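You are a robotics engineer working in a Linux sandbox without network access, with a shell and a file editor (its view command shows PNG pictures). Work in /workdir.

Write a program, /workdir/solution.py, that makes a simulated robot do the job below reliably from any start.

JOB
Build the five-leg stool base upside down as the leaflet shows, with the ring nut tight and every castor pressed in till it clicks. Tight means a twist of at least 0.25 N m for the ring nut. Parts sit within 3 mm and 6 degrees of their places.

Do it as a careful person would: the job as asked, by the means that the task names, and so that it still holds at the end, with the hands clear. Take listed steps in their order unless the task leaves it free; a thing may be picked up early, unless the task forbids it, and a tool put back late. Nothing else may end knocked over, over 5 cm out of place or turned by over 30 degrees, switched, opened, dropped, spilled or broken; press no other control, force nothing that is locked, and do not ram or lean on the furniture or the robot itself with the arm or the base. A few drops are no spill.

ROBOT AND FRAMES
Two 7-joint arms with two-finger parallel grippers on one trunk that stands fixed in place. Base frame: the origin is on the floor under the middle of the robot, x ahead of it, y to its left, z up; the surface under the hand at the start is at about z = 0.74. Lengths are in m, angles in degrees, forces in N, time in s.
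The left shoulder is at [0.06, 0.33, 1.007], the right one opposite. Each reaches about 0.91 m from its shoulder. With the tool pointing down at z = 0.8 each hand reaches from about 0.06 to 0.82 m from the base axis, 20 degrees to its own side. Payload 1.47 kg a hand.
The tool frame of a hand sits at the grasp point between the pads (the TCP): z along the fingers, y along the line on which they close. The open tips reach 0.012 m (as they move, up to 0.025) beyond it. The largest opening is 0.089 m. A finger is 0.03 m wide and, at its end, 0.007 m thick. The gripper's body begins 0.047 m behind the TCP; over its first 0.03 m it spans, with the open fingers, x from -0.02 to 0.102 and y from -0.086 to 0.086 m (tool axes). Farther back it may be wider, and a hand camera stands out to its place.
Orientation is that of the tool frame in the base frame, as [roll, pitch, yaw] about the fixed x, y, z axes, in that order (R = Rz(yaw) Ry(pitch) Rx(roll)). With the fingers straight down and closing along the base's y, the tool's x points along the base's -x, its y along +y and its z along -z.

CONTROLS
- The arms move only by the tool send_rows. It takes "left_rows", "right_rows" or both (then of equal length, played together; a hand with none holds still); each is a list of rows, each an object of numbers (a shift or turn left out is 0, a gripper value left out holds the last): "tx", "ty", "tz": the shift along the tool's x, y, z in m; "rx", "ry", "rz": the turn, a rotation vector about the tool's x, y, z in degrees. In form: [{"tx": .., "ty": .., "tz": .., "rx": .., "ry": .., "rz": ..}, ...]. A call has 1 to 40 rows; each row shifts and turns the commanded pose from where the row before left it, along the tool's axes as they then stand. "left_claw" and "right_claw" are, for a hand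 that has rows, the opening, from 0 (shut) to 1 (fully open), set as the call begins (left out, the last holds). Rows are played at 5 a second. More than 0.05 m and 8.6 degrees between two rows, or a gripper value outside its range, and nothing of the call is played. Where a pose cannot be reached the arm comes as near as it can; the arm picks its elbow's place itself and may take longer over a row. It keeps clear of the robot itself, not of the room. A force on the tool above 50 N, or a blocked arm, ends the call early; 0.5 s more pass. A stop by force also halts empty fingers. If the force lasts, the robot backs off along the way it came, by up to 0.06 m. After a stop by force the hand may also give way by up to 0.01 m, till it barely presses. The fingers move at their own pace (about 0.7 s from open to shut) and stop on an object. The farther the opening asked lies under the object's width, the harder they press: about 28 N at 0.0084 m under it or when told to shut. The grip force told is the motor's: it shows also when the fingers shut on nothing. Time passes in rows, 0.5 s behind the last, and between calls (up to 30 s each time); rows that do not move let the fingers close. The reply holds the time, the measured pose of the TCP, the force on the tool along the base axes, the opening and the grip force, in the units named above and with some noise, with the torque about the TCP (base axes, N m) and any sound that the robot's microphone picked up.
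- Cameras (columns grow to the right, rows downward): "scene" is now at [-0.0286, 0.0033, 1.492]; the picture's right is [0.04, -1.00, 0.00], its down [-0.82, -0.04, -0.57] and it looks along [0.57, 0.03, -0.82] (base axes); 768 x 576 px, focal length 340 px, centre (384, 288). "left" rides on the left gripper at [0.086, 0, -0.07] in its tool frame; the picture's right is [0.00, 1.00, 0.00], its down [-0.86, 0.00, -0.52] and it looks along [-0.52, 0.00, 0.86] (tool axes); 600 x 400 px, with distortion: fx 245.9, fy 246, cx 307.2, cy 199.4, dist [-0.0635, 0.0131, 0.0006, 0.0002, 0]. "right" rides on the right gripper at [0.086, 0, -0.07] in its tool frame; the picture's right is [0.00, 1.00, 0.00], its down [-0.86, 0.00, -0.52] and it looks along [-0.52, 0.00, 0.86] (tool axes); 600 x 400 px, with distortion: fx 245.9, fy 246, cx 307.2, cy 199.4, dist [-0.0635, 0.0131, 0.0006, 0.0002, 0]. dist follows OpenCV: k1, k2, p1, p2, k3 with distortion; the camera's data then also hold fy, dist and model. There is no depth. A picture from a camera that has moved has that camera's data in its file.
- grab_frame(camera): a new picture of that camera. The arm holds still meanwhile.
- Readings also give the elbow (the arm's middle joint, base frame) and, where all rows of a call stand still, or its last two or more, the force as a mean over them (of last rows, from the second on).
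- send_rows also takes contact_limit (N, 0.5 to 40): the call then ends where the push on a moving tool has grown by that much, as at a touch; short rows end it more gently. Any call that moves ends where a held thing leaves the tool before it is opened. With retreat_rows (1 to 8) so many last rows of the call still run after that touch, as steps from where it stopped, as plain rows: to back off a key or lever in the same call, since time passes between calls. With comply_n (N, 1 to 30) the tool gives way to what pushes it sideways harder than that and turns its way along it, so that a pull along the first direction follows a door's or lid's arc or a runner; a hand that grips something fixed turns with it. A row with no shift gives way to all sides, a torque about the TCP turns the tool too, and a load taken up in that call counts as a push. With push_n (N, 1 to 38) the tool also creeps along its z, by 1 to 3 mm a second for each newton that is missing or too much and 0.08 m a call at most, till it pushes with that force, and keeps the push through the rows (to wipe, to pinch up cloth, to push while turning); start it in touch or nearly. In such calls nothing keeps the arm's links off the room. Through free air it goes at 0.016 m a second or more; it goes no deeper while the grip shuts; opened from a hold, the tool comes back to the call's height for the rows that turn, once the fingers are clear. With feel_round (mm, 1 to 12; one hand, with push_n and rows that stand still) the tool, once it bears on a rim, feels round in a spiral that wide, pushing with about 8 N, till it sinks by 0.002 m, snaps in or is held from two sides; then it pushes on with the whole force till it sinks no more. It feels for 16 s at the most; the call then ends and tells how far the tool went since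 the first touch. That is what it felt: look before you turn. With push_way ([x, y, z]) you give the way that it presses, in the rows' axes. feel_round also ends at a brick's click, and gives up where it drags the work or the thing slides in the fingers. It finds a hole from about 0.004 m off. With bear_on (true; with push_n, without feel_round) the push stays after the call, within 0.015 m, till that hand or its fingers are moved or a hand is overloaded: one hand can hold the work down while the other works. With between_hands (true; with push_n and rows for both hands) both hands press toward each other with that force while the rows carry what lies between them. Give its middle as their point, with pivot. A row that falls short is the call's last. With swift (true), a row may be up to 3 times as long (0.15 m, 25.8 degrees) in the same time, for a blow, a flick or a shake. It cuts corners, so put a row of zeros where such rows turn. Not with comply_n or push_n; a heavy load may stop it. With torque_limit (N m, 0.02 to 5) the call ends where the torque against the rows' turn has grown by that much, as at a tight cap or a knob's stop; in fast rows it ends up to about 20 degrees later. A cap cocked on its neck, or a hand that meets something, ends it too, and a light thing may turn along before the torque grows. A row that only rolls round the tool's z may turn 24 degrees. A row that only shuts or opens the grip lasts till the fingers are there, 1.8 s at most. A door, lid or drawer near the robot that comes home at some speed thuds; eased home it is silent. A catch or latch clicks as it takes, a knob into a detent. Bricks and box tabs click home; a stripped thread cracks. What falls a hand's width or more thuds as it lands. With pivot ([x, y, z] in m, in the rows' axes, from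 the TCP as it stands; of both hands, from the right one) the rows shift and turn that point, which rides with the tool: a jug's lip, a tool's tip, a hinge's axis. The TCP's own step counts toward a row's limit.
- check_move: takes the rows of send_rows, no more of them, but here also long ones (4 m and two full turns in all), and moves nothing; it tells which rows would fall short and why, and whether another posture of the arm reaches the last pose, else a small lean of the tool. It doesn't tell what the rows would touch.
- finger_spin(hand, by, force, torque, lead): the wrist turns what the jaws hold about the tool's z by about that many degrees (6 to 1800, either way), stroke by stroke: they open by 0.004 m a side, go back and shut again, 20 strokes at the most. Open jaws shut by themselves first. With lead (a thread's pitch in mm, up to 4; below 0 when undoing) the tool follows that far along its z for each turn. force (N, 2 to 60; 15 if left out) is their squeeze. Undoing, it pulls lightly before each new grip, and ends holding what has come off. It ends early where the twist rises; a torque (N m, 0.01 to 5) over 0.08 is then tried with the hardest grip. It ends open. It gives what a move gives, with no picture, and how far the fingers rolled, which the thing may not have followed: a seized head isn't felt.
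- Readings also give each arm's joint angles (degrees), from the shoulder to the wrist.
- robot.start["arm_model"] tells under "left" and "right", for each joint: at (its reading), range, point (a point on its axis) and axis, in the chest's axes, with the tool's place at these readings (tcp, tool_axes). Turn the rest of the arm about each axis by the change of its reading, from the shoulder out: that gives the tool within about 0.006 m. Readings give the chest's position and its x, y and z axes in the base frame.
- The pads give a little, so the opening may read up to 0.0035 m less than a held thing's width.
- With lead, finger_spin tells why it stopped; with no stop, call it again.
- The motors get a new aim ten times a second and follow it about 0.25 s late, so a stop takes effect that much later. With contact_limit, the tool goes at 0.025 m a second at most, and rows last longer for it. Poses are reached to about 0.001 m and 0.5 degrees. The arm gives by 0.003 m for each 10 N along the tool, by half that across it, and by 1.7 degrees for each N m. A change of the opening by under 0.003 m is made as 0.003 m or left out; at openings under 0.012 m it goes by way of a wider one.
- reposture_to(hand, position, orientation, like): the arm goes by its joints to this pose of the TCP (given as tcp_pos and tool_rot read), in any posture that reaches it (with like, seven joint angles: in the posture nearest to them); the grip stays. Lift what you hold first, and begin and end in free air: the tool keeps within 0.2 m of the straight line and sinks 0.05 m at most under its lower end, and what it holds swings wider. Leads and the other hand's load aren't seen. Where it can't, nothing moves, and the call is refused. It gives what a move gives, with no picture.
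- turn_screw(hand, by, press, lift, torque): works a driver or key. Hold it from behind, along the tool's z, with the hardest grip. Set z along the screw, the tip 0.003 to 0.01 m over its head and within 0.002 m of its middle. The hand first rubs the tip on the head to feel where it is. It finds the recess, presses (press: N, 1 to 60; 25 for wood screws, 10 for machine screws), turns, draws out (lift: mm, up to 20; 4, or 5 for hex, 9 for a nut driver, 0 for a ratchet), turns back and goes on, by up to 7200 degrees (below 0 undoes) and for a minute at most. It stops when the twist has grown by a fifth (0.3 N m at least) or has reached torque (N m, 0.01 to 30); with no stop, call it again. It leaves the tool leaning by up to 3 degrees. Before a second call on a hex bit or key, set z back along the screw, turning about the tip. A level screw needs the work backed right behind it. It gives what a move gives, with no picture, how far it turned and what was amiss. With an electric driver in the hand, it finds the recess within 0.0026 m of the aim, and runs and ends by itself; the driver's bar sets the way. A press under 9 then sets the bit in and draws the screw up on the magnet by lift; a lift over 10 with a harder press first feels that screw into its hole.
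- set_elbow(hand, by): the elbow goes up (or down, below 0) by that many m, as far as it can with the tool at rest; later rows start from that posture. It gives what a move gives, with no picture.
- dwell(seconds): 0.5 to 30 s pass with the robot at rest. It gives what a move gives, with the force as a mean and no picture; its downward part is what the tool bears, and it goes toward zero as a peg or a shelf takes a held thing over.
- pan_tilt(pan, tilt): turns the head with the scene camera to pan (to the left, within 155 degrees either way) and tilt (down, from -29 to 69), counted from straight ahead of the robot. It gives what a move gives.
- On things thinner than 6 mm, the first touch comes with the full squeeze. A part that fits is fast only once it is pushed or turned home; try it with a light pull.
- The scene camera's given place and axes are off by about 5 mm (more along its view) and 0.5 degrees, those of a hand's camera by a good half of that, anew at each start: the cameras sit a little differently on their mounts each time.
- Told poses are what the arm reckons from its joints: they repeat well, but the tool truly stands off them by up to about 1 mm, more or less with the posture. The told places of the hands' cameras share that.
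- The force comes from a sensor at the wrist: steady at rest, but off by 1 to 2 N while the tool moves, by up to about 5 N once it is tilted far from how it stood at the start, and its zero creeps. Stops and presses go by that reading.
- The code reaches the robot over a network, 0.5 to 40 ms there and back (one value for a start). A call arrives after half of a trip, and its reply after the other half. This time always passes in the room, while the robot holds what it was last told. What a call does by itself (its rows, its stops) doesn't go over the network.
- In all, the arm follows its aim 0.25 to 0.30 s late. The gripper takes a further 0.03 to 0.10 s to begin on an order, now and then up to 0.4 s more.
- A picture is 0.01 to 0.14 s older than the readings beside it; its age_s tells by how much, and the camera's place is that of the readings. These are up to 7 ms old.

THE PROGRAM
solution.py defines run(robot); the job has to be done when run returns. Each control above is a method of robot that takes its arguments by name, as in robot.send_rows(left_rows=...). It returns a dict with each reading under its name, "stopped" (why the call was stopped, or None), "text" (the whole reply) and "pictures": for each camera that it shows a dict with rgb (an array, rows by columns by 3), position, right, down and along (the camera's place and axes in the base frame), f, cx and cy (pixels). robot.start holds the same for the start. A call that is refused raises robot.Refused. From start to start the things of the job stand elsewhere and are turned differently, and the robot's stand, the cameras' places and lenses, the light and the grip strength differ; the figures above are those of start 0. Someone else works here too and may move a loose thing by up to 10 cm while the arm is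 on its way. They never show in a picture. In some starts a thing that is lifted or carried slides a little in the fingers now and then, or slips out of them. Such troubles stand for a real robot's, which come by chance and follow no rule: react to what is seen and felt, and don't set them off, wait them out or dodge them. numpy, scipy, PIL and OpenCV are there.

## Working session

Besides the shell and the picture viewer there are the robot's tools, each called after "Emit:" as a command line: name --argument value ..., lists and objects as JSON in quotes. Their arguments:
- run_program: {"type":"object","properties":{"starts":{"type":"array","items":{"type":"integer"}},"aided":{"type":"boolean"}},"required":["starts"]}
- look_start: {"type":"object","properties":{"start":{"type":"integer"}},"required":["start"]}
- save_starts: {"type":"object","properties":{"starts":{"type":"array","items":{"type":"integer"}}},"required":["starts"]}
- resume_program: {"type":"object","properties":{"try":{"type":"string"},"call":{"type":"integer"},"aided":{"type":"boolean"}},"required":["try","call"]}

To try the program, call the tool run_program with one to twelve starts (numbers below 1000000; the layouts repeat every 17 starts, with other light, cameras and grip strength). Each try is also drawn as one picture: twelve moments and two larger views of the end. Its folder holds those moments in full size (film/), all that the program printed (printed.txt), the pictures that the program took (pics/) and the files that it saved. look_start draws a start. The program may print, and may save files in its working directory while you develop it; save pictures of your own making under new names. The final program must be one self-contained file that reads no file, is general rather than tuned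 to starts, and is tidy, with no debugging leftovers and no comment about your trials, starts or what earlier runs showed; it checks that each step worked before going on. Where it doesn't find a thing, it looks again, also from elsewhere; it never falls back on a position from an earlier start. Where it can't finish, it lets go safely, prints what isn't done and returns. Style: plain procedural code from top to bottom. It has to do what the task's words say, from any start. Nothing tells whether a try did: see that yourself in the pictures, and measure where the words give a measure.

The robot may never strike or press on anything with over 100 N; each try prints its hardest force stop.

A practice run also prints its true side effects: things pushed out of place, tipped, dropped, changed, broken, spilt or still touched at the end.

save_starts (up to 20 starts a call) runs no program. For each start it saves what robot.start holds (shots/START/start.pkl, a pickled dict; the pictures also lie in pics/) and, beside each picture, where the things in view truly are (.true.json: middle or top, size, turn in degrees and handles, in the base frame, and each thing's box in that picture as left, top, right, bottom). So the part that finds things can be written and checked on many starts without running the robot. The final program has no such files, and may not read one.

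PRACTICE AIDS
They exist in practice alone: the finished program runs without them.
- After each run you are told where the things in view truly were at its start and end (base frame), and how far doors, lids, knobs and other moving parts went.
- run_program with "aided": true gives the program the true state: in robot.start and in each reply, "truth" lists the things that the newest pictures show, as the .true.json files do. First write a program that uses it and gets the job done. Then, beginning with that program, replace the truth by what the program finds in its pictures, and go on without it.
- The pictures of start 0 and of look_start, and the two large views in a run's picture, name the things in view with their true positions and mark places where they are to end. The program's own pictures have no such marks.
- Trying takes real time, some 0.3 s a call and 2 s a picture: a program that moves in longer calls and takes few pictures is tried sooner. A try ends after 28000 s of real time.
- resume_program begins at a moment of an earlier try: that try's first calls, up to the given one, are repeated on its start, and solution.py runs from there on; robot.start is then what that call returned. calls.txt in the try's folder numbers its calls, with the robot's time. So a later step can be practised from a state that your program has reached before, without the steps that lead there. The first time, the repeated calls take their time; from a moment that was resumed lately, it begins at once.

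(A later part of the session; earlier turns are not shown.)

```bash
cd /workdir; cat src/f_finding.py
```

```text
# ---------------------------------------------------------------- finding things

PAINTS = ("black", "tyre", "white", "orange", "brass", "wood", "edge")
VOXEL = 0.004

# The ways in which each kind of thing may lie, and the turns about the upright to try for each.
LIES = {
    "leaflet": [(turn(Y, 30), range(-24, 25, 3))],
    "tray": [(np.eye(4), range(-30, 31, 3))],
    "board": [(np.eye(4), range(-45, 46, 3))],
    "hub": [(np.eye(4), range(0, 72, 6))],
    "plate": [(np.eye(4), [0])],
    "nut": [(np.eye(4), [0]), (turn(Y, 90), range(0, 180, 15))],
    "leg": [(turn(X, roll), range(first, first + 180, 5)) for roll in (0, 90, -90, 180) for first in (0, 180)],
    "castor": [(lie, range(0, 360, 15)) for lie in
               [turn(Y, pitch) for pitch in (3, -125, -92, 55, 120, 170)] + [turn(X, 90), turn(X, -90)]],
    "insert": [(np.eye(4), [0]), (turn(Y, 180), [0])]
              + [(turn(Y, 81.5), range(first, first + 180, 20)) for first in (0, 180)],
}

# What a fit needs to count: its share of edges and its tint; and how many guesses are tried at one place.
PROOF = {"tray": (0.15, 0.3, 2), "board": (0.15, 0.3, 2), "hub": (0.25, 0, 2), "plate": (0.3, 0.35, 2),
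         "nut": (0.25, 0.6, 2), "leg": (0.3, 0.4, 6), "castor": (0.3, 0.5, 1), "insert": (0.3, 0.25, 4)}
WAYS = unit(np.random.default_rng(0).normal(size=(400, 3)))


def ramp(values, zero, one):
    return np.clip((values - zero) / (one - zero), 0, 1)


def grid_of(xs, ys, z):
    return np.stack(np.broadcast_arrays(xs[:, None], ys[None], z), -1).astype(np.float32)


def robot_mask(view):
    """Where the picture shows a hand or an arm."""
    mask = np.zeros(view["rgb"].shape[:2], np.uint8)
    back = inverse(camera_of(view))
    corners = np.array([[x, y, z] for x in (-1, 1) for y in (-1, 1) for z in (-1, 1)])
    for hand, (frame, width, posture) in view["hands"].items():
        middles, halves = hand_boxes(width)
        shapes = list(apply(back @ frame, middles[:, None] + (halves[:, None] + 0.002) * corners))
        if hand == view["camera"]:
            shapes = shapes[:-2]
        else:
            centres, radii = arm_balls(hand, posture[None])
            balls = apply(back, centres[0])[:, None] + radii[:, None, None] * corners
            shapes += [np.vstack(pair) for pair in zip(balls, balls[1:])]
        for shape in shapes:
            if shape[:, 2].min() > 0.005:
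                cv2.fillConvexPoly(mask, cv2.convexHull(pixels(view, shape).astype(np.int32)), 1)
    return mask


def shown(view, points, mask):
    """Where points (base frame) lie in the picture, and how much that view counts for them."""
    local = apply(inverse(camera_of(view)).astype(np.float32), points)
    spots = pixels(view, local)
    free = in_picture(view, spots) & (local[..., 2] > 0.05) & (sample(mask, spots) == 0)
    return spots, free * (camera_of(view)[2, 3] - points[..., 2]) ** 2 / length(local) ** 3


def even_colours(view, mask):
    """The picture's colours as shares of the bare table's."""
    rgb = cv2.GaussianBlur(view["rgb"].astype(np.float32), (0, 0), 0.8) + 3
    table = grid_of(ROOM["front"] + np.arange(0.02, 0.6, 0.008), np.arange(ROOM["wall"], 0.62, 0.008), ROOM["table"])
    spots, weight = shown(view, table, mask)
    colours = sample(rgb, spots)[weight > 0] if weight.any() else rgb.reshape(-1, 3)
    level = np.percentile(colours[:, 0], 60)
    grey = colours[(colours[:, 2] > 0.8 * colours[:, 0]) & (colours[:, 0] > 0.6 * level)]
    rgb /= level * (np.median(grey / grey[:, :1], 0) if len(grey) > 20 else 1)
    around = cv2.medianBlur((np.clip(rgb[::4, ::4, 0], 0.8, 1.3) * 150).astype(np.uint8), 21) / np.float32(150)
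    return rgb / cv2.resize(around, rgb.shape[1::-1])[..., None]


def paint_maps(view):
    """For each paint, how well each pixel fits it (0 to 255), and the robot's mask."""
    if "paints" not in view:
        mask = robot_mask(view)
        red, green, blue = np.moveaxis(even_colours(view, mask), -1, 0)
        greenness, blueness = green / red, blue / red
        slope = length(np.hypot(*np.float32(view["slopes"]))) / 28 / (view["rgb"].mean(2) + 20)
        maps = [ramp(red, 0.68, 0.48) * ramp(blueness, 0.6, 0.75),
                ramp(red, 0.25, 0.45) * ramp(red, 0.98, 0.82) * ramp(blueness, 0.8, 0.92),
                ramp(blue, 1.02, 1.22),
                ramp(greenness, 0.72, 0.6),
                ramp(blueness, 0.56, 0.46) * ramp(greenness, 0.6, 0.7),
                ramp(blueness, 0.86, 0.76) * ramp(greenness, 0.62, 0.72),
                cv2.GaussianBlur(cv2.dilate(ramp(slope, 0.015, 0.05), np.ones((2, 2))), (0, 0), 1.0)]
        view["paints"] = (255 * np.stack(maps, -1)).astype(np.uint8), mask
    return view["paints"]


def paint_volume(views, low, high):
    """For each paint and voxel over a patch of the table, the share of the views that show the paint there."""
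    xs, ys = (np.arange(a, b, VOXEL) for a, b in zip(low, high))
    layers = []
    for z in ROOM["table"] + np.arange(0, 0.112, VOXEL):
        total, weights = 0, 0.2
        for view in views:
            maps, mask = paint_maps(view)
            spots, weight = shown(view, grid_of(xs, ys, z), mask)
            total, weights = total + sample(maps, spots) * weight[..., None], weights + weight
        layers.append((total / weights[..., None]).astype(np.uint8))
    return {"paints": np.ascontiguousarray(np.moveaxis(layers, -1, 0)), "low": np.array(low), "views": views}


def resting(kind, lie, height):
    """The pose of a thing that lies so, with its middle over the origin and its lowest point at height."""
    model = MODELS[kind]
    x, y, _ = apply(lie, model["middle"][None])[0]
    return shift(-x, -y, height - apply(lie, model["skin"])[:, 2].min()) @ lie


def marks_of(kind, frame):
    """Groups of points by which a thing is known from above: each with its places, paints and weight."""
    model, body = MODELS[kind], [{"kind": kind, "pose": frame}]
    skin, edges = apply(frame, model["skin"]), apply(frame, model["edges"])
    top = ROOM["table"] + 0.105
    faces = np.flatnonzero((model["normals"] @ frame[2, :3] > 0.45) & (skin[:, 2] < top) & (model["paints"] != "steel"))
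    faces = faces[:200][~behind_parts(frame[:3, 3] + 9 * Z, skin[faces[:200]] + 0.003 * Z, body)][:100]
    paints = np.array([PAINTS.index(paint if paint in PAINTS else "edge") for paint in model["paints"][faces]])
    lifted = apply(frame, model["edges"] + model["cell"] * model["outward"])
    edges = edges[~behind_parts(frame[:3, 3] + 9 * Z, lifted, body) & (edges[:, 2] < top)]
    edges = edges[::len(edges) // 100 + 1]

    rim = cv2.convexHull(skin[skin[:, 2] < top, :2].astype(np.float32))[:, 0]
    steps = np.concatenate([[0], np.cumsum(length(np.roll(rim, -1, 0) - rim))])
    along = np.linspace(0, steps[-1], 40, endpoint=False)
    rim = np.stack([np.interp(along, steps[:-1], values, period=steps[-1]) for values in rim.T], 1)
    rim += 0.009 * unit(np.roll(rim, -1, 0) - np.roll(rim, 1, 0))[:, ::-1] * [1, -1]
    nearest = length(rim[:, None] - skin[faces, :2]).argmin(1)
    return [(skin[faces], paints, 0.1 if kind == "hub" else 0.7),
            (edges, np.full(len(edges), PAINTS.index("edge")), 0.9 if kind == "hub" else 0.5),
            (np.column_stack([rim, skin[faces[nearest], 2]]), paints[nearest], -0.5)]


def guesses(volume, kind):
    """Poses at which the volume's paints look like this kind of thing, with their scores, the best first."""
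    rows, columns = volume["paints"].shape[2:]
    margin, found = 75, []
    padded = np.pad(volume["paints"], ((0, 0), (0, 0), (margin, margin), (margin, margin)))
    for lie, headings in LIES[kind]:
        best, which, frames = np.zeros((rows, columns), np.float32), np.zeros((rows, columns), int), []
        for height in [0.0] if kind in ("leaflet", "hub", *BOARDS) else [0.002, 0.019 if kind == "plate" else 0.014]:
            frame = resting(kind, lie, ROOM["table"] + height)
            marks = marks_of(kind, frame)
            for heading in headings:
                score = np.zeros((rows, columns), np.float32)
                for points, paints, weight in marks:
                    cells = np.rint((apply(turn(Z, heading), points) - ROOM["table"] * Z) / VOXEL).astype(int)
                    total = np.zeros((rows, columns), np.uint16)
                    for (i, j, k), paint in zip(cells + [margin, margin, 0], paints):
                        total += padded[paint, max(k, 0), i:i + rows, j:j + columns]
                    score += total * np.float32(weight / 255 / len(points))
                which[score > best] = len(frames)
                best = np.maximum(best, score)
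                frames.append(turn(Z, heading) @ frame)
        for cell in np.argwhere((best == ndimage.maximum_filter(best, 5)) & (best > 0.15)):
            found.append((float(best[tuple(cell)]), shift(*(volume["low"] + VOXEL * cell)) @ frames[which[tuple(cell)]]))
    return sorted(found, key=lambda guess: -guess[0])


def best_views(views, point, count):
    weights = np.array([shown(view, point[None, None], paint_maps(view)[1])[1].item() for view in views])
    return [views[k] for k in np.argsort(-weights)[:count] if weights[k] > 0]


def overlap(part, things):
    """The share of a part's surface that lies inside the room's walls or in the place of another part."""
    skin = apply(part["pose"], MODELS[part["kind"]]["skin"][:300])
    rivals = [thing for thing in things if thing["kind"] not in BOARDS or part["kind"] in BOARDS]
    return np.mean((gap_to(rivals, skin, 0.002) < 0.001) | (room_gap(skin) < -0.006))


def sunk(kind, frames, things):
    """Whether a thing at each of these poses would be sunk into the table or one of these things."""
    skin = apply(frames, MODELS[kind]["skin"][:600])
    return np.sum(np.minimum(skin[..., 2] - ROOM["table"], gap_to(things, skin, 0.002)) < -0.003, -1) > 2


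def tint(part, views, things):
    """How well the pictures' colours suit a part at its pose, from 0 to 1."""
    model, total, count = MODELS[part["kind"]], 0.0, 1e-6
    known = np.flatnonzero(np.isin(model["paints"], PAINTS))[:500]
    points, normals = apply(part["pose"], model["skin"][known]), model["normals"][known] @ part["pose"][:3, :3].T
    paints = np.array([PAINTS.index(paint) for paint in model["paints"][known]], int)
    for view in views:
        eye = camera_of(view)[:3, 3]
        spots = pixels(view, apply(inverse(camera_of(view)), points))
        seen = in_picture(view, spots) & (np.sum(normals * unit(eye - points), 1) > 0.4) & (normals[:, 2] > 0.3)
        seen[seen] = ~behind_hands(view, points[seen])
        seen[seen] = ~behind_parts(eye, (points + 0.001 * normals)[seen], [part, *things])
        if seen.any():
            total += sample(paint_maps(view)[0], spots[None, seen])[0, np.arange(seen.sum()), paints[seen]].sum() / 255
            count += seen.sum()
    return total / count if len(known) else 1.0


def facing(kind):
    """For each of the ways to look at a model, how much of each surface point shows."""
    model = MODELS[kind]
    if "facing" not in model:
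        points, normals, body = model["skin"][:300], model["normals"][:300], [{"kind": kind, "pose": np.eye(4)}]
        model["facing"] = np.array([np.maximum(0, normals @ way - 0.15)
                                    * ~behind_parts(way, points + 0.001 * normals, body) for way in WAYS], np.float32)
    return model["facing"]


def castor_likeness(frames, shaded, count):
    """How well the light and dark of a castor at each pose matches the pictures."""
    model, total, area = MODELS["castor"], 0, 1
    base, gain = np.where(model["paints"][:count] == "black", [[0.26], [0.09]], [[0.55], [0.3]])
    want = np.log(base + gain * np.maximum(0, frames[:, 2, :3] @ model["normals"][:count].T)).astype(np.float32)
    for view, image in shaded:
        seen = (inverse(camera_of(view)) @ frames).astype(np.float32)
        way = -np.einsum("nij,ni->nj", seen[:, :3, :3], apply(seen, model["middle"][None])[:, 0])
        spots = pixels(view, apply(seen, model["skin"][:count].astype(np.float32)))
        shade, grey, free = np.moveaxis(sample(image, spots), -1, 0)
        weight = facing("castor")[(way @ WAYS.T).argmax(1), :count] * free * in_picture(view, spots)
        size = weight.sum(1) + 1e-3
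        weight /= size[:, None]
        a, b = (values - (weight * values).sum(1, keepdims=True) for values in (shade, want))
        pattern = (weight * a * b).sum(1) / np.sqrt(((weight * a * a).sum(1) + 0.01) * ((weight * b * b).sum(1) + 0.01))
        level = (weight * grey * np.exp(-0.5 * ((shade - want) / 0.3) ** 2)).sum(1)
        total, area = total + (pattern + level) / 2 * size, area + size
    return total / area


def jiggled(frames, distance, degrees, dice):
    """Castor poses shaken about their middles; every fourth is also spun about one of its axes."""
    spins = dice.normal(size=(len(frames), 3)) * degrees
    count = len(spins[1::4])
    spins[1::4] += np.eye(3)[dice.integers(0, 3, count)] * dice.uniform(-180, 180, (count, 1))
    moves = np.tile(np.eye(4), (len(frames), 1, 1))
    moves[:, :3, :3] = Rotation.from_rotvec(spins, degrees=True).as_matrix()
    moves[:, :3, 3] = dice.normal(size=(len(frames), 3)) * distance
    middle = shift(*MODELS["castor"]["middle"])
    return frames @ middle @ moves @ inverse(middle)


def castor_poses(frame, views):
    """Up to three different poses near this one at which the pictures' shades look like a castor."""
    shaded, dice = [], np.random.default_rng(0)
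    for view in views:
        mask = paint_maps(view)[1]
        red, green, blue = np.moveaxis(even_colours(view, mask), -1, 0)
        shaded.append((view, np.stack([np.log(green), ramp(blue / red, 0.72, 0.86), 1 - mask], -1).astype(np.float32)))
    frames = np.vstack([[frame] * 50, jiggled(np.array([frame] * 3000), 0.006, 150, dice)])
    scores = castor_likeness(frames, shaded, 100)
    for keep, tries, step in ((300, 8, 5), (200, 8, 4), (100, 12, 3), (50, 16, 2.5), (25, 16, 2), (12, 24, 1.5)):
        best = frames[np.argsort(-scores)[:keep]]
        frames = jiggled(np.repeat(best, tries, 0), step / 1000, 2.6 * step, dice)
        frames[::tries] = best
        scores = castor_likeness(frames, shaded, 100 if keep > 50 else 300).reshape(keep, tries)
        frames, scores = frames[tries * np.arange(keep) + scores.argmax(1)], scores.max(1)
    chosen = []
    for k in np.argsort(-scores):
        if scores[k] > 0.42 and all(turn_between(frames[k], earlier) > 12 for earlier in chosen):
            chosen.append(frames[k])
    return chosen[:3]


def castor_holes():
    """The points at which the tip of a castor that stands in the rack or in a socket comes to rest."""
    holes = [apply(tray["pose"], RACK_HOLES) for tray in parts_of("tray")]
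    return np.vstack([np.zeros(3), *holes, *[(leg["pose"] @ CASTOR_SEAT)[:3, 3] for leg in parts_of("leg", state="built")]])


def castor_fit(guess, views, things):
    """A castor's wheels are fitted first, then its stem: upright in a hole, or where it shows best."""
    def fitted(frames, spread, reaches):
        fits = [refit({"kind": "castor", "pose": frame}, views, spread, reaches, things) for frame in frames]
        return sorted(fits, key=lambda fit: -fit["proof"])

    wheels = fitted([guess["pose"], *castor_poses(guess["pose"], views)], (3, 3, 3, 5, 5, 5), (6, 4, 2.5))[0]
    if wheels["share"] < 0.25:
        return wheels
    frames = np.array([wheels["pose"] @ WHEEL @ turn(Z, side) @ turn(Y, degrees) @ inverse(WHEEL)
                       for side in (0, 180) for degrees in range(0, 360, 2)])
    clear = ~sunk("castor", frames[::5], things)
    best = fitted(frames[::5][clear | ~clear.any()], (0.5, 0.5, 0.5, 2, 2, 2), (2.5,))[:4]
    free = fitted([fit["pose"] for fit in best], (2, 2, 2, 3, 3, 3), (3, 2.5, 2.5))[0]
    misses = length(frames[:, None, :3, 3] - castor_holes()).min(1) + (frames[:, 2, 2] < 0.966)
    if misses.min() < 0.01:
        axle = frames[misses.argmin()] @ WHEEL
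        upright = shift(*axle[:3, 3]) @ turn(Z, heading_of(axle[:3, 1]) - 90) @ inverse(WHEEL)
        standing = fitted([upright], (2, 2, 2, 0.05, 0.05, 3), (3, 2.5, 2.5))[0]
        if standing["proof"] > 0.8 * free["proof"]:
            return {**standing, "firm": True}
    return free


def level_fit(guess, views, things):
    """A free fit, replaced by one that stands level if the pictures suit that as well."""
    kind = guess["kind"]
    if kind in (*BOARDS, "hub"):
        return {**refit(guess, views, (8, 8, 0.1, 0.05, 0.05, 3), (10, 6, 4, 3, 2.5), things), "firm": True}
    fit = refit(guess, views, (4, 4, 5, 8, 8, 8), (10, 6, 4, 3, 2.5), things)
    if fit["share"] > 0.25 and angle_between(fit["pose"][:3, 2], Z) < 25:
        level = shift(*middle_of(fit)) @ turn(Z, heading_of(fit["pose"][:3, 0])) @ shift(*-MODELS[kind]["middle"])
        for frame, rise in ((grounded(kind, level), 0.1), (level, 2)):
            trial = refit({"kind": kind, "pose": frame}, views, (3, 3, rise, 0.05, 0.05, 2), (5, 3, 2.5), things)
            if trial["share"] > 0.88 * fit["share"] and not sunk(kind, trial["pose"], things):
                return {**trial, "firm": True}
    return fit


def full_fit(guess, views, things):
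    return (castor_fit if guess["kind"] == "castor" else level_fit)(guess, views, things)


def proven(fit, views, things):
    """Whether the pictures' edges and colours bear a fit out; its tint is noted."""
    least_share, least_tint, _ = PROOF[fit["kind"]]
    fit["tint"] = min(tint(fit, views, things), 0.7)
    return fit["share"] > 0.5 or (fit["share"] > least_share and fit["tint"] > least_tint)


def find(volume, kind, count, things):
    """Up to count things of a kind, apart from these things, that the volume's pictures bear out."""
    fits, tried = [], np.zeros((0, 3))
    least_share, _, per_place = PROOF[kind]
    for _, frame in guesses(volume, kind):
        guess = {"kind": kind, "pose": frame}
        middle, sure = middle_of(guess), [fit for fit in fits if fit["share"] > least_share + 0.12]
        if len(tried) == per_place * (count + 3) + 10 or (len(sure) >= count and len(tried) > count + 1):
            break
        if middle[0] < ROOM["front"] - 0.015 or np.sum(length(tried - middle) < 0.03) >= per_place:
            continue
        below = middle - np.arange(0, 0.08, 0.01)[:, None] * Z
        if overlap(guess, things + sure) > 0.3 or gap_to(without(things + sure, *parts_of(*BOARDS)), below).min() < 0:
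            continue
        views = best_views(volume["views"], middle, 5)
        if len(views) < 2:
            continue
        tried = np.vstack([tried, middle])
        fit = full_fit(guess, views, things)
        if proven(fit, views, things) and overlap(fit, things + sure) < 0.12:
            fits.append(fit)
    found = []
    for fit in sorted(fits, key=lambda fit: -fit["share"] - 0.4 * fit["tint"]):
        if len(found) < count and overlap(fit, things + found) < 0.12:
            found.append({"firm": False, "state": "loose", "base": None, "shunned": [], "stops": [], "mishaps": 0, **fit})
    return found
```

```bash
cd /workdir; cat src/g_motion.py src/h_grasps.py
```

```text
# ---------------------------------------------------------------- moving

CAMERA_ON_TOOL = shift(0.0863, 0, -0.0707) @ turn(Y, -31.14) @ turn(Z, 90)


def hand_points(width):
    """Points on the outside of a hand at this opening (tool frame)."""
    points = []
    for middle, half in zip(*hand_boxes(width)):
        spacing = 0.009 if middle[2] > -0.04 else 0.02
        axes = [np.linspace(-1, 1, int(2 * size / spacing) + 2) for size in half]
        grid = np.stack(np.meshgrid(*axes), -1).reshape(-1, 3)
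        points.append(middle + half * grid[np.abs(grid).max(1) == 1])
    return np.vstack(points)


def clearance(frames, points, things):
    """For each pose, how near these points of it come to the room, the arms' feet or things."""
    result = [np.zeros(0)]
    for first in range(0, len(frames), 200):
        placed = apply(frames[first:first + 200], points)
        feet = [length((placed - shoulder(hand))[..., :2]) - 0.07 for hand in HANDS]
        result.append(np.minimum.reduce([room_gap(placed), gap_to(things, placed, 0.022), *feet]).min(1))
    return np.concatenate(result)


def rows_between(start, end, step):
    """Rows that carry the tool from one pose to another along a straight line."""
    way = inverse(start) @ end
    spin = Rotation.from_matrix(way[:3, :3]).as_rotvec()
    count = min(36, int(max(length(way[:3, 3]) / step, np.degrees(length(spin)) / 8)) + 1)
    rows = []
    for k in range(count):
        move = Rotation.from_rotvec(-spin * k / count).apply(way[:3, 3])
        values = np.concatenate([move, np.degrees(spin)]) / count
        rows.append(dict(zip(("tx", "ty", "tz", "rx", "ry", "rz"), values.tolist())))
    return rows


def play(hand, rows, width=None, **options):
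    """Play rows; returns why they were stopped, or None."""
    if width is not None:
        options[hand + "_claw"] = float(np.clip(width / FULL_OPENING, 0, 1))
    return command("send_rows", **{hand + "_rows": rows}, **options)["stopped"]


def glide(hand, target, step=0.025, **options):
    return play(hand, rows_between(tool(hand), target, step) + [{}], **options)


def set_opening(hand, width):
    play(hand, [{}] * 3, width)


def way_is_clear(hand, start, end, points, things):
    """Whether the arm and these points of the hand stay clear between two postures."""
    postures = np.linspace(start, end, int(np.abs(end - start).max() / 0.05) + 6)
    gap = arm_gap(hand, postures, joints(other(hand)))
    if gap.min() < min(0.024, gap[0], gap[-1]) - 0.004:
        return False
    tools = forward(hand, postures)[0]
    gone = np.cumsum(length(np.diff(tools[:, :3, 3], axis=0, prepend=tools[:1, :3, 3])))
    gap = clearance(tools, points, things)
    need = np.minimum(gap[0] + 0.1 * gone, gap[-1] + 0.1 * (gone[-1] - gone)) - 0.003
    return (gap > np.minimum(need, 0.018)).all()


def rest_pose(hand):
    if hand == "left":
        return downward((0.42, 0.54, 1.08), 15)
    return downward((0.46, ROOM["wall"] + 0.2, 1.12), 0)


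def detours(hand, target):
    """Tool poses to go by: over the way's two ends, drawn in toward the resting place, and that place."""
    rest, frames = rest_pose(hand), [rest_pose(hand), downward((0.45, shoulder(hand)[1] / 2, 1.05), 0)]
    for end in (tool(hand), target):
        inward = (rest[:3, 3] - end[:3, 3]) * [1, 1, 0]
        frames += [shift(*(share * inward + rise * Z)) @ end
                   for share, rise in ((0, 0.05), (0.1, 0.1), (0.3, 0.17), (0.7, max(0, 1.05 - end[2, 3])))]
        frames.append(downward(end[:3, 3] + 0.3 * inward + 0.15 * Z, heading_of(end[:3, 3] - shoulder(hand))))
    return np.array(frames)


def travel(hand, target, then=None):
    """Bring the tool to a pose through free air, in an easy posture; False where there is no way."""
    here, beside, load = joints(hand), joints(other(hand)), ROBOT["held"].get(hand)
    points, things = hand_points(opening(hand)), without(ROOM["parts"], load)
    if load:
        points = np.vstack([points, apply(load["in_hand"], MODELS[load["kind"]]["skin"][:250])])
    goal, cost = postures_for(hand, target[None], beside, here, None if then is None else then[None])
    if np.isinf(cost[0]):
        return False
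    frames = detours(hand, target)
    postures, cost = postures_for(hand, frames, beside, (here + goal[0]) / 2)
    usable = np.isfinite(cost) & (clearance(frames, points, things) > 0.02)
    stops = [(target, goal[0]), (None, here), *zip(frames[usable], postures[usable])]
    routes, reached = [(0.0, 0.0, [1])], set()
    while routes:
        _, spent, route = heapq.heappop(routes)
        posture = stops[route[-1]][1]
        if route[-1] in reached or (route[1:] and not way_is_clear(hand, stops[route[-2]][1], posture, points, things)):
            continue
        if route[-1] == 0:
            return all(swing(hand, *stops[k]) for k in route[1:])
        reached.add(route[-1])
        for k, (_, onward) in enumerate(stops):
            total = spent + 0.6 + length(onward - posture)
            heapq.heappush(routes, (total + length(goal[0] - onward) + 0.6 * (k > 0), total, route + [k]))
    return False


def swing(hand, target, posture):
    """Go by the joints; a way that the robot turns down is split in two."""
    stops = [(target, posture)]
    while stops:
        frame, like = stops[-1]
        angles = Rotation.from_matrix(frame[:3, :3]).as_euler("xyz", degrees=True)
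        try:
            reply = command("reposture_to", hand=hand, position=frame[:3, 3].tolist(),
                            orientation=angles.tolist(), like=np.degrees(like).tolist())
        except ROBOT["link"].Refused:
            if np.abs(like - joints(hand)).max() < 0.3:
                return False
            halfway = (like + joints(hand)) / 2
            stops.append((forward(hand, halfway[None])[0][0], halfway))
            continue
        require(not reply["stopped"], f"the {hand} arm was stopped on its way")
        stops.pop()
    return True


def go(hand, target, then=None):
    require(travel(hand, target, then), f"there is no free way for the {hand} arm")


def park(hand):
    if length(tool(hand)[:3, 3] - rest_pose(hand)[:3, 3]) > 0.02:
        go(hand, rest_pose(hand))
    ROBOT["rest"][hand] = joints(hand)


# ---------------------------------------------------------------- looking

def look(camera):
    """A new picture, taken once the arm has come to rest."""
    if camera in HANDS:
        play(camera, [{}])
    return make_view(camera, command("grab_frame", camera=camera)["pictures"][camera])


def look_around(hand, point, distance, count):
    """Up to count pictures of a point from different sides."""
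    park(other(hand))
    views, outward = [], heading_of(point - shoulder(hand))
    for side, pitch in ((-80, 5), (0, 31), (80, 5), (140, 15), (-140, 15), (-45, 5), (45, 5), (0, 5),
                        (-50, 60), (50, 60), (0, 60), (-45, 31), (45, 31), (0, 45)):
        frame = downward((0, 0, 0), outward + side, pitch)
        camera = frame @ CAMERA_ON_TOOL
        if len(views) < count and all(angle_between(view["told"][:3, 2], camera[:3, 2]) > 14 for view in views):
            if travel(hand, shift(*(point - camera[:3, 3] - distance * camera[:3, 2])) @ frame):
                views.append(look(hand))
    return views


def look_everywhere():
    """Pictures of the whole table, from both hands and the head."""
    near, far, wall = max(0.43, ROOM["front"] + 0.14), min(0.68, ROOM["front"] + 0.38), ROOM["wall"]
    rounds = {"left": [(near + 0.02, 0.45, 0, 0), (far + 0.02, 0.47, 0, 31), (far, 0.42, -90, 0),
                       (near, 0.42, -90, 0), (near + 0.06, 0.2, -30, 20)],
              "right": [(near + 0.02, wall + 0.24, 0, 0), (near, wall + 0.19, -90, 20), (far, wall + 0.19, -90, 20),
                        (far + 0.02, wall + 0.22, 0, 31), (far, wall + 0.27, 90, 0), (near, wall + 0.28, 90, 0),
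                        (near + 0.08, -0.04, 30, 20)]}
    views = []
    for hand in HANDS:
        park(other(hand))
        for x, y, heading, pitch in rounds[hand]:
            if travel(hand, downward((x, y, ROOM["table"] + 0.26), heading, pitch)):
                views.append(look(hand))
    park("right")
    return views + [look("scene")]


def whole_table(views):
    return paint_volume(views, (ROOM["front"] - 0.1, ROOM["wall"] - 0.04), (ROOM["front"] + 0.7, 0.8))


def nearer_hand(point):
    return min(HANDS, key=lambda hand: length(point - shoulder(hand)) + 0.25 * (hand in ROBOT["held"]))


def note_found(part, fit):
    move(part, fit["pose"])
    part["firm"] = fit.get("firm", False)


def hunt(part):
    """Find a part that may not be where it was: at that place, around it, then on the whole table."""
    kind, things = part["kind"], things_but(part)
    point = np.append(middle_of(part)[:2], min(middle_of(part)[2], ROOM["table"] + 0.04))
    for hand in HANDS:
        if hand not in ROBOT["held"] and opening(hand) < 0.06:
            set_opening(hand, FULL_OPENING)
    views = look_around(nearer_hand(point), point, 0.22 if kind in ("castor", "insert") else 0.3, 3 + (kind == "castor"))
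    fit = full_fit(part, views, things) if views[1:] else {"share": 0}
    found = [fit] if fit["share"] > 0.42 and proven(fit, views, things) and not sunk(kind, fit["pose"], things) else []
    if views and not found:
        found = find(paint_volume(views, point[:2] - 0.2, point[:2] + 0.2), kind, 1, things)
    found = found or find(whole_table(views + look_everywhere()), kind, 1, things)
    require(found, f"the {kind} is not to be found")
    note_found(part, found[0])


def look_again():
    """Look at the whole table anew, and find the loose parts that are no longer where they were."""
    volume = whole_table(look_everywhere())
    for part in loose_parts():
        views = best_views(volume["views"], middle_of(part), 5)
        share = refit(part, views, (2, 2, 2, 3, 3, 3), others=things_but(part))["share"] if views else 1
        if share < 0.3:
            for fit in find(volume, part["kind"], 1, things_but(part)):
                if fit["share"] > share + 0.1:
                    note_found(part, fit)
# ---------------------------------------------------------------- choosing grasps

ROUND = range(0, 360, 15)
STOP_COST = 4.0


def pinch(frame, width, depth, cost, use="fit", aside=0.0, spare=0.012):
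    """A grasp whose pads close on the origin of frame, with the tips depth beyond it.

    Its use is to fit the part, only to carry it, to pass it to the other hand, or to fetch it from a bad place.
    """
    return {"pose": frame @ shift(aside, 0, depth - tip_reach(width)), "width": width, "open": width + spare,
            "cost": cost, "use": use}


def leg_grasps():
    grasps = []
    for x in (0.072, 0.1, 0.13, 0.16):
        width, top, cost = 0.0385 - 0.06 * x, 0.0488 - 0.121 * x, ((x - 0.085) / 0.06) ** 2
        for heading in (180, 0):
            for pitch in (-15, 0, 15, 30, 45):
                frame = downward((x, 0, top - (0.012 if x < 0.11 else 0.008)), heading, pitch)
                use = "fit" if x < 0.08 and 0 <= pitch <= 30 else "carry"
                grasps.append(pinch(frame, width, 0.011, cost + 1.2 * (heading == 0 and use == "fit"), use))
    for side in (1, -1):
        frame = shift(0.155, 0.006 * side, 0.015) @ turn(X, -90 * side) @ downward((0, 0, 0), 0)
        grasps.append(pinch(frame, 0.031, 0.011, 1, "pass", spare=0.016))
    return grasps


def insert_grasps():
    grasps = [pinch(downward((0, 0, 0.0283), heading, pitch), 0.0232, 0.007, abs(pitch) / 60)
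              for heading in ROUND for pitch in (-15, 0, 15, 30)]
    return grasps + [pinch(downward((0, 0, 0.0283), heading, pitch), 0.0232, 0.005, 1.5, "carry", aside)
                     for heading in ROUND[::2] for pitch in (-50, -35, 45, 60, 80) for aside in (-0.007, 0.007)]


def castor_grasps():
    grasps = []
    for heading in (180, 0):
        for pitch in range(-135, 136, 15):
            use, cost = "fit" if abs(pitch) <= 30 else "carry", min(1, abs(pitch) / 60)
            grasps.append(pinch(downward((0.014, 0, 0.059), heading, pitch), 0.048, 0.012, cost + (heading == 0) / 2, use))
            if abs(pitch) <= 105:
                grasps.append(pinch(downward((0.0175, 0, 0.059), heading + 90, pitch), 0.0545, 0.012, 1, "carry"))
    return grasps


GRASPS = {
    "hub": [pinch(downward((0, 0, 0.064), heading, pitch), 0.0385, 0.011, pitch / 60)
            for heading in ROUND for pitch in (0, 15, 30)],
    "leg": leg_grasps(),
    "plate": [pinch(downward((0, 0, 0.012), heading, pitch), 0.052, 0.0058 - pitch / 4000, pitch / 20)
              for heading in ROUND for pitch in (0, 10, 20)],
    "nut": [pinch(downward((0, 0, 0.01), heading, pitch), 0.055, 0.0062 - pitch / 4000, pitch / 20)
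            for heading in ROUND for pitch in (0, 10, 20, 35)],
    "insert": insert_grasps(),
    "castor": castor_grasps(),
}
PRESSING = [grasp for grasp in GRASPS["castor"] if grasp["use"] == "fit"]

# Points of each part round which the fingers may close when none of the grasps above can be had.
HANDLES = {"hub": [(0, 0, 0.064)], "plate": [(0, 0, 0.012)], "nut": [(0, 0, 0.01)],
           "leg": [(x, 0, 0.032 - 0.1 * x) for x in (0.02, 0.05, 0.08, 0.11, 0.14, 0.17)] + [(0.2024, 0, 0.028)],
           "insert": [(0, 0, 0.013), (0, 0, 0.028)], "castor": [(0.0192, 0, 0.059), (0, 0, 0.035), (0, 0, 0.015)]}


def effort(tools, width, things, hands=HANDS):
    """How hard it is for each hand, open to width, to come to each tool pose."""
    _, first, back = np.unique(tools.reshape(-1, 16).round(4) + 0.0, axis=0, return_index=True, return_inverse=True)
    tools, points = tools.reshape(-1, 4, 4)[first], hand_points(width)
    lean = angle_between(tools[:, :3, 2], -Z)
    cost = np.where(lean < 73, (lean / 45) ** 2 + (np.maximum(0, lean - 50) / 7) ** 2, np.inf)
    for backed, need in ((0.0, 0.0005), (0.025, 0.003), (0.05, 0.005), (0.075, 0.008)):
        live = np.isfinite(cost)
        gap = clearance(tools[live] @ shift(z=-backed), points, things)
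        cost[live] += np.where(gap > need, (np.maximum(0, need + 0.005 - gap) / 0.005) ** 2, np.inf)
    live, result = np.isfinite(cost), np.array([cost] * len(hands))
    for costs, hand in zip(result, hands):
        costs[live] += postures_for(hand, tools[live], ROBOT["rest"][other(hand)], then=shift(z=0.07) @ tools[live])[1]
        costs += (np.maximum(0, ROBOT["arm"][hand]["side"] * tools[:, 1, 3] - 0.1) / 0.1) ** 2
    return result[:, back.ravel()]


def efforts(frames, grasps, things):
    """The effort for each hand of holding a part at each of these poses with each grasp."""
    result = np.zeros((len(HANDS), len(frames), len(grasps)))
    widths, poses = (np.array([grasp[key] for grasp in grasps]) for key in ("open", "pose"))
    for width in np.unique(widths):
        tools = np.array(frames)[:, None] @ poses[widths == width]
        result[:, :, widths == width] = effort(tools, width, things).reshape(len(HANDS), len(frames), -1)
    return result + [grasp["cost"] for grasp in grasps]


def pick_efforts(part, grasps, things):
    """The effort of each grasp on a part where it is, for each hand; grasps that failed there count more."""
    cost = efforts([part["pose"]], grasps, things)[:, 0]
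    for hand, failed in part["shunned"]:
        tools = part["pose"] @ np.array([grasp["pose"] for grasp in grasps])
        near = (length(tools[:, :3, 3] - failed[:3, 3]) < 0.015) & (np.abs(tools - failed).max((1, 2)) < 0.5)
        cost[HANDS.index(hand), near] += 2
    if holder_of(part):
        cost[HANDS.index(holder_of(part))] = np.inf
        cost[:, ~used_to(grasps, "fit")] = np.inf
    return cost


def fetching_grasps(part):
    """The easiest ways, upright and slanted, in which the pads meet opposite sides of a part as it lies."""
    model, grasps = MODELS[part["kind"]], []
    turns = pose(part["pose"][:3, :3].T) @ np.array([downward((0, 0, 0), heading, pitch, roll) for heading in ROUND
                                                     for pitch in range(-45, 61, 15) for roll in range(-30, 31, 10)])
    for handle in HANDLES[part["kind"]]:
        near = length(model["skin"] - handle) < 0.045
        points = (model["skin"][near] - handle) @ turns[:, :3, :3]
        normals = model["normals"][near] @ turns[:, :3, :3]
        for depth in (0.011, 0.006):
            between = (np.abs(points[..., 0]) < 0.015) & (points[..., 2] < depth)
            sides = np.array([np.where(between, side * points[..., 1], -1) for side in (1, -1)])
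            reach = sides.max(2)
            touch = (sides > reach[..., None] - 0.001)[..., None]
            spots, ways = ((touch * values).sum(2) / touch.sum(2) for values in (points, normals))
            slant, wedge = angle_between(spots[0] - spots[1], Y), length(ways[0] + ways[1]) / 2
            cost = 1.5 + slant / 15 + wedge / 0.15 + length(handle - model["middle"]) / 0.04 + (depth < 0.01)
            for k in np.flatnonzero((slant < 35) & (wedge < 0.3) & (reach.sum(0) < 0.07)):
                frame = shift(*handle) @ turns[k] @ shift(y=(reach[0, k] - reach[1, k]) / 2)
                grasps.append(pinch(frame, 0.004 * np.ceil(reach[:, k].sum() / 0.004), depth, cost[k], "fetch", spare=0.01))
    cost, by_lean = pick_efforts(part, grasps, things_but()).min(0), [[], [], [], []]
    for k in np.argsort(cost)[:np.isfinite(cost).sum()]:
        chosen = by_lean[int(angle_between((part["pose"] @ grasps[k]["pose"])[:3, 2], -Z) / 20)]
        if len(chosen) < 8 and all(turn_between(grasp["pose"], grasps[k]["pose"]) > 20 for grasp in chosen):
            chosen.append(grasps[k])
    return sum(by_lean, [])


def used_to(grasps, *uses):
    return np.array([grasp["use"] in uses for grasp in grasps], bool)


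def holder_of(part):
    return next((hand for hand, held in ROBOT["held"].items() if held is part), None)


# ---------------------------------------------------------------- choosing places

# How parts may be laid down besides upright, each way with a cost if the part topples from it.
LAYINGS = {"castor": [(turn(Y, 49), 0), (turn(Y, -91), 0), (turn(X, 90), 0), (turn(X, -90), 0), (turn(Y, 30), 2.5)],
           "insert": [(np.eye(4), 0), (turn(Y, 81.5), 0), (turn(Y, 120), 2)],
           "nut": [(np.eye(4), 0), (turn(Y, 35), 3)]}


def place_at(seat, base=None, cost=0.0, uses=("fit",), giver=None):
    """A pose for a part, on another part or in the room, and the grasps with which it may be brought there.

    With a giver, the part is held at that pose for the other hand.
    """
    return {"seat": seat, "base": base, "cost": cost, "uses": uses, "giver": giver}


def pose_of(place):
    return place["seat"] if place["base"] is None else place["base"]["pose"] @ place["seat"]


def table_places(part, things):
    """Places on the table where a part can lie clear of these things: as it rests, or as it lay and may topple."""
    kind = part["kind"]
    solids, skin = without(things, *parts_of(*BOARDS)), MODELS[kind]["skin"][:150]
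    lies = LAYINGS.get(kind, [(np.eye(4), 0)])
    if all(angle_between(lie[2, :3], part["pose"][2, :3]) > 8 for lie, _ in lies):
        lies = lies + [(pose(part["pose"][:3, :3]), 9 if kind == "castor" and part["pose"][2, 2] > 0.9 else 3)]
    costs = np.repeat([cost for _, cost in lies], 12)
    lies = np.array([turn(Z, yaw) @ resting(kind, lie, ROOM["table"]) for lie, _ in lies for yaw in ROUND[::2]])
    spots = grid_of(ROOM["front"] + np.arange(0.07, 0.42, 0.02), np.arange(-0.3, 0.58, 0.02), ROOM["table"] + 0.02)
    spots = spots.reshape(-1, 3)
    score = gap_to(solids, spots, 0.09) - 0.1 * length(spots[:, :2] - [0.45, 0.0])
    places, used = [], 0
    while used < (4 if kind in ("castor", "insert") else 6) and np.isfinite(score.max()):
        spot = spots[score.argmax()]
        frames = grounded(kind, shift(*spot[:2]) @ lies)
        body = apply(frames, skin)
        wider = body + 0.012 * unit((body - spot) * [1, 1, 0])
        good = (np.ptp(floor_under(np.hstack([body, wider])), axis=1) == 0) & (wider[..., 0].min(1) > ROOM["front"])
        good &= (gap_to(solids, body).min(1) > 0.015) & (room_gap(body + 0.05 * Z).min(1) > 0.04)
        places += [place_at(frames[k], None, costs[k], ("fit", "carry", "fetch")) for k in np.flatnonzero(good)]
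        used += good.any()
        score[length(spots - spot) < (0.11 if good.any() else 0.03)] = -np.inf
    return places


def stopovers(part):
    """Places where a part can wait to be taken anew: the table or, for a leg on its side, the other hand."""
    places = table_places(part, things_but(part))
    for place in places:
        for earlier in part["stops"]:
            if angle_between(place["seat"][2, :3], earlier[2, :3]) < 15:
                place["cost"] += 1 + 2 * (length((place["seat"] - earlier)[:3, 3]) < 0.08)
    if part["kind"] == "leg" and abs(part["pose"][2, 2]) < 0.7:
        for yaw in (-25, 0, 25, 155, 180, 205):
            for roll in (-45, 45):
                frame = shift(0.47, 0, ROOM["table"] + 0.16) @ turn(Z, yaw) @ turn(X, roll) @ shift(-0.11)
                places.append(place_at(frame, uses=("pass",), giver="right" if frame[1, 2] > 0 else "left"))
    return places


def place_efforts(places, grasps, things):
    """For each hand, place and grasp: the effort of bringing a part there, and that of taking it from there."""
    takes = efforts([pose_of(place) for place in places], grasps, things)
    gives = takes - [grasp["cost"] for grasp in grasps]
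    for k, place in enumerate(places):
        gives[:, k, ~used_to(grasps, *place["uses"])] = np.inf
        if place["giver"]:
            side = HANDS.index(place["giver"])
            gives[1 - side, k] = takes[side, k] = takes[1 - side, k, ~used_to(grasps, "fit")] = np.inf
    return gives + np.array([[place["cost"]] for place in places]), takes


def plan(part, goals):
    """The first carry of the easiest way to a goal: hand, grasp, and stopovers with their costs from there on."""
    grasps, things, stops = GRASPS[part["kind"]], things_but(part), []
    picks = pick_efforts(part, grasps, things)
    onward = place_efforts(goals, grasps, things)[0].min(1)
    if (picks + onward).min() > STOP_COST + 1.5 and not holder_of(part):
        stops, extra = stopovers(part), fetching_grasps(part)
        if extra:
            grasps, picks = grasps + extra, np.hstack([picks, pick_efforts(part, extra, things)])
            onward = np.hstack([onward, place_efforts(goals, extra, things)[0].min(1)])
    if stops:
        gives, takes = place_efforts(stops, grasps, things)
        for _ in range(4):
            values = (takes + onward[:, None]).min((0, 2)) + STOP_COST
            onward = np.minimum(onward, (gives + values[:, None]).min(1))
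        stops = [{**stop, "cost": stop["cost"] + value} for stop, value in zip(stops, values) if np.isfinite(value)]
    total = picks + onward
    if np.isinf(total.min()):
        return None
    side, best = np.unravel_index(total.argmin(), total.shape)
    return HANDS[side], grasps[best], stops


def by_ease(hand, places):
    """The places to which the hand can bring the part as it now holds it, the easiest first."""
    part = ROBOT["held"][hand]
    places = [place for place in places if place["giver"] in (None, hand) and part["grasp"]["use"] in place["uses"]]
    if not places:
        return []
    tools = np.array([pose_of(place) for place in places]) @ inverse(part["in_hand"])
    cost = effort(tools, part["grasp"]["open"], things_but(), [hand])[0] + [place["cost"] for place in places]
    return [places[k] for k in np.argsort(cost) if np.isfinite(cost[k])]
```

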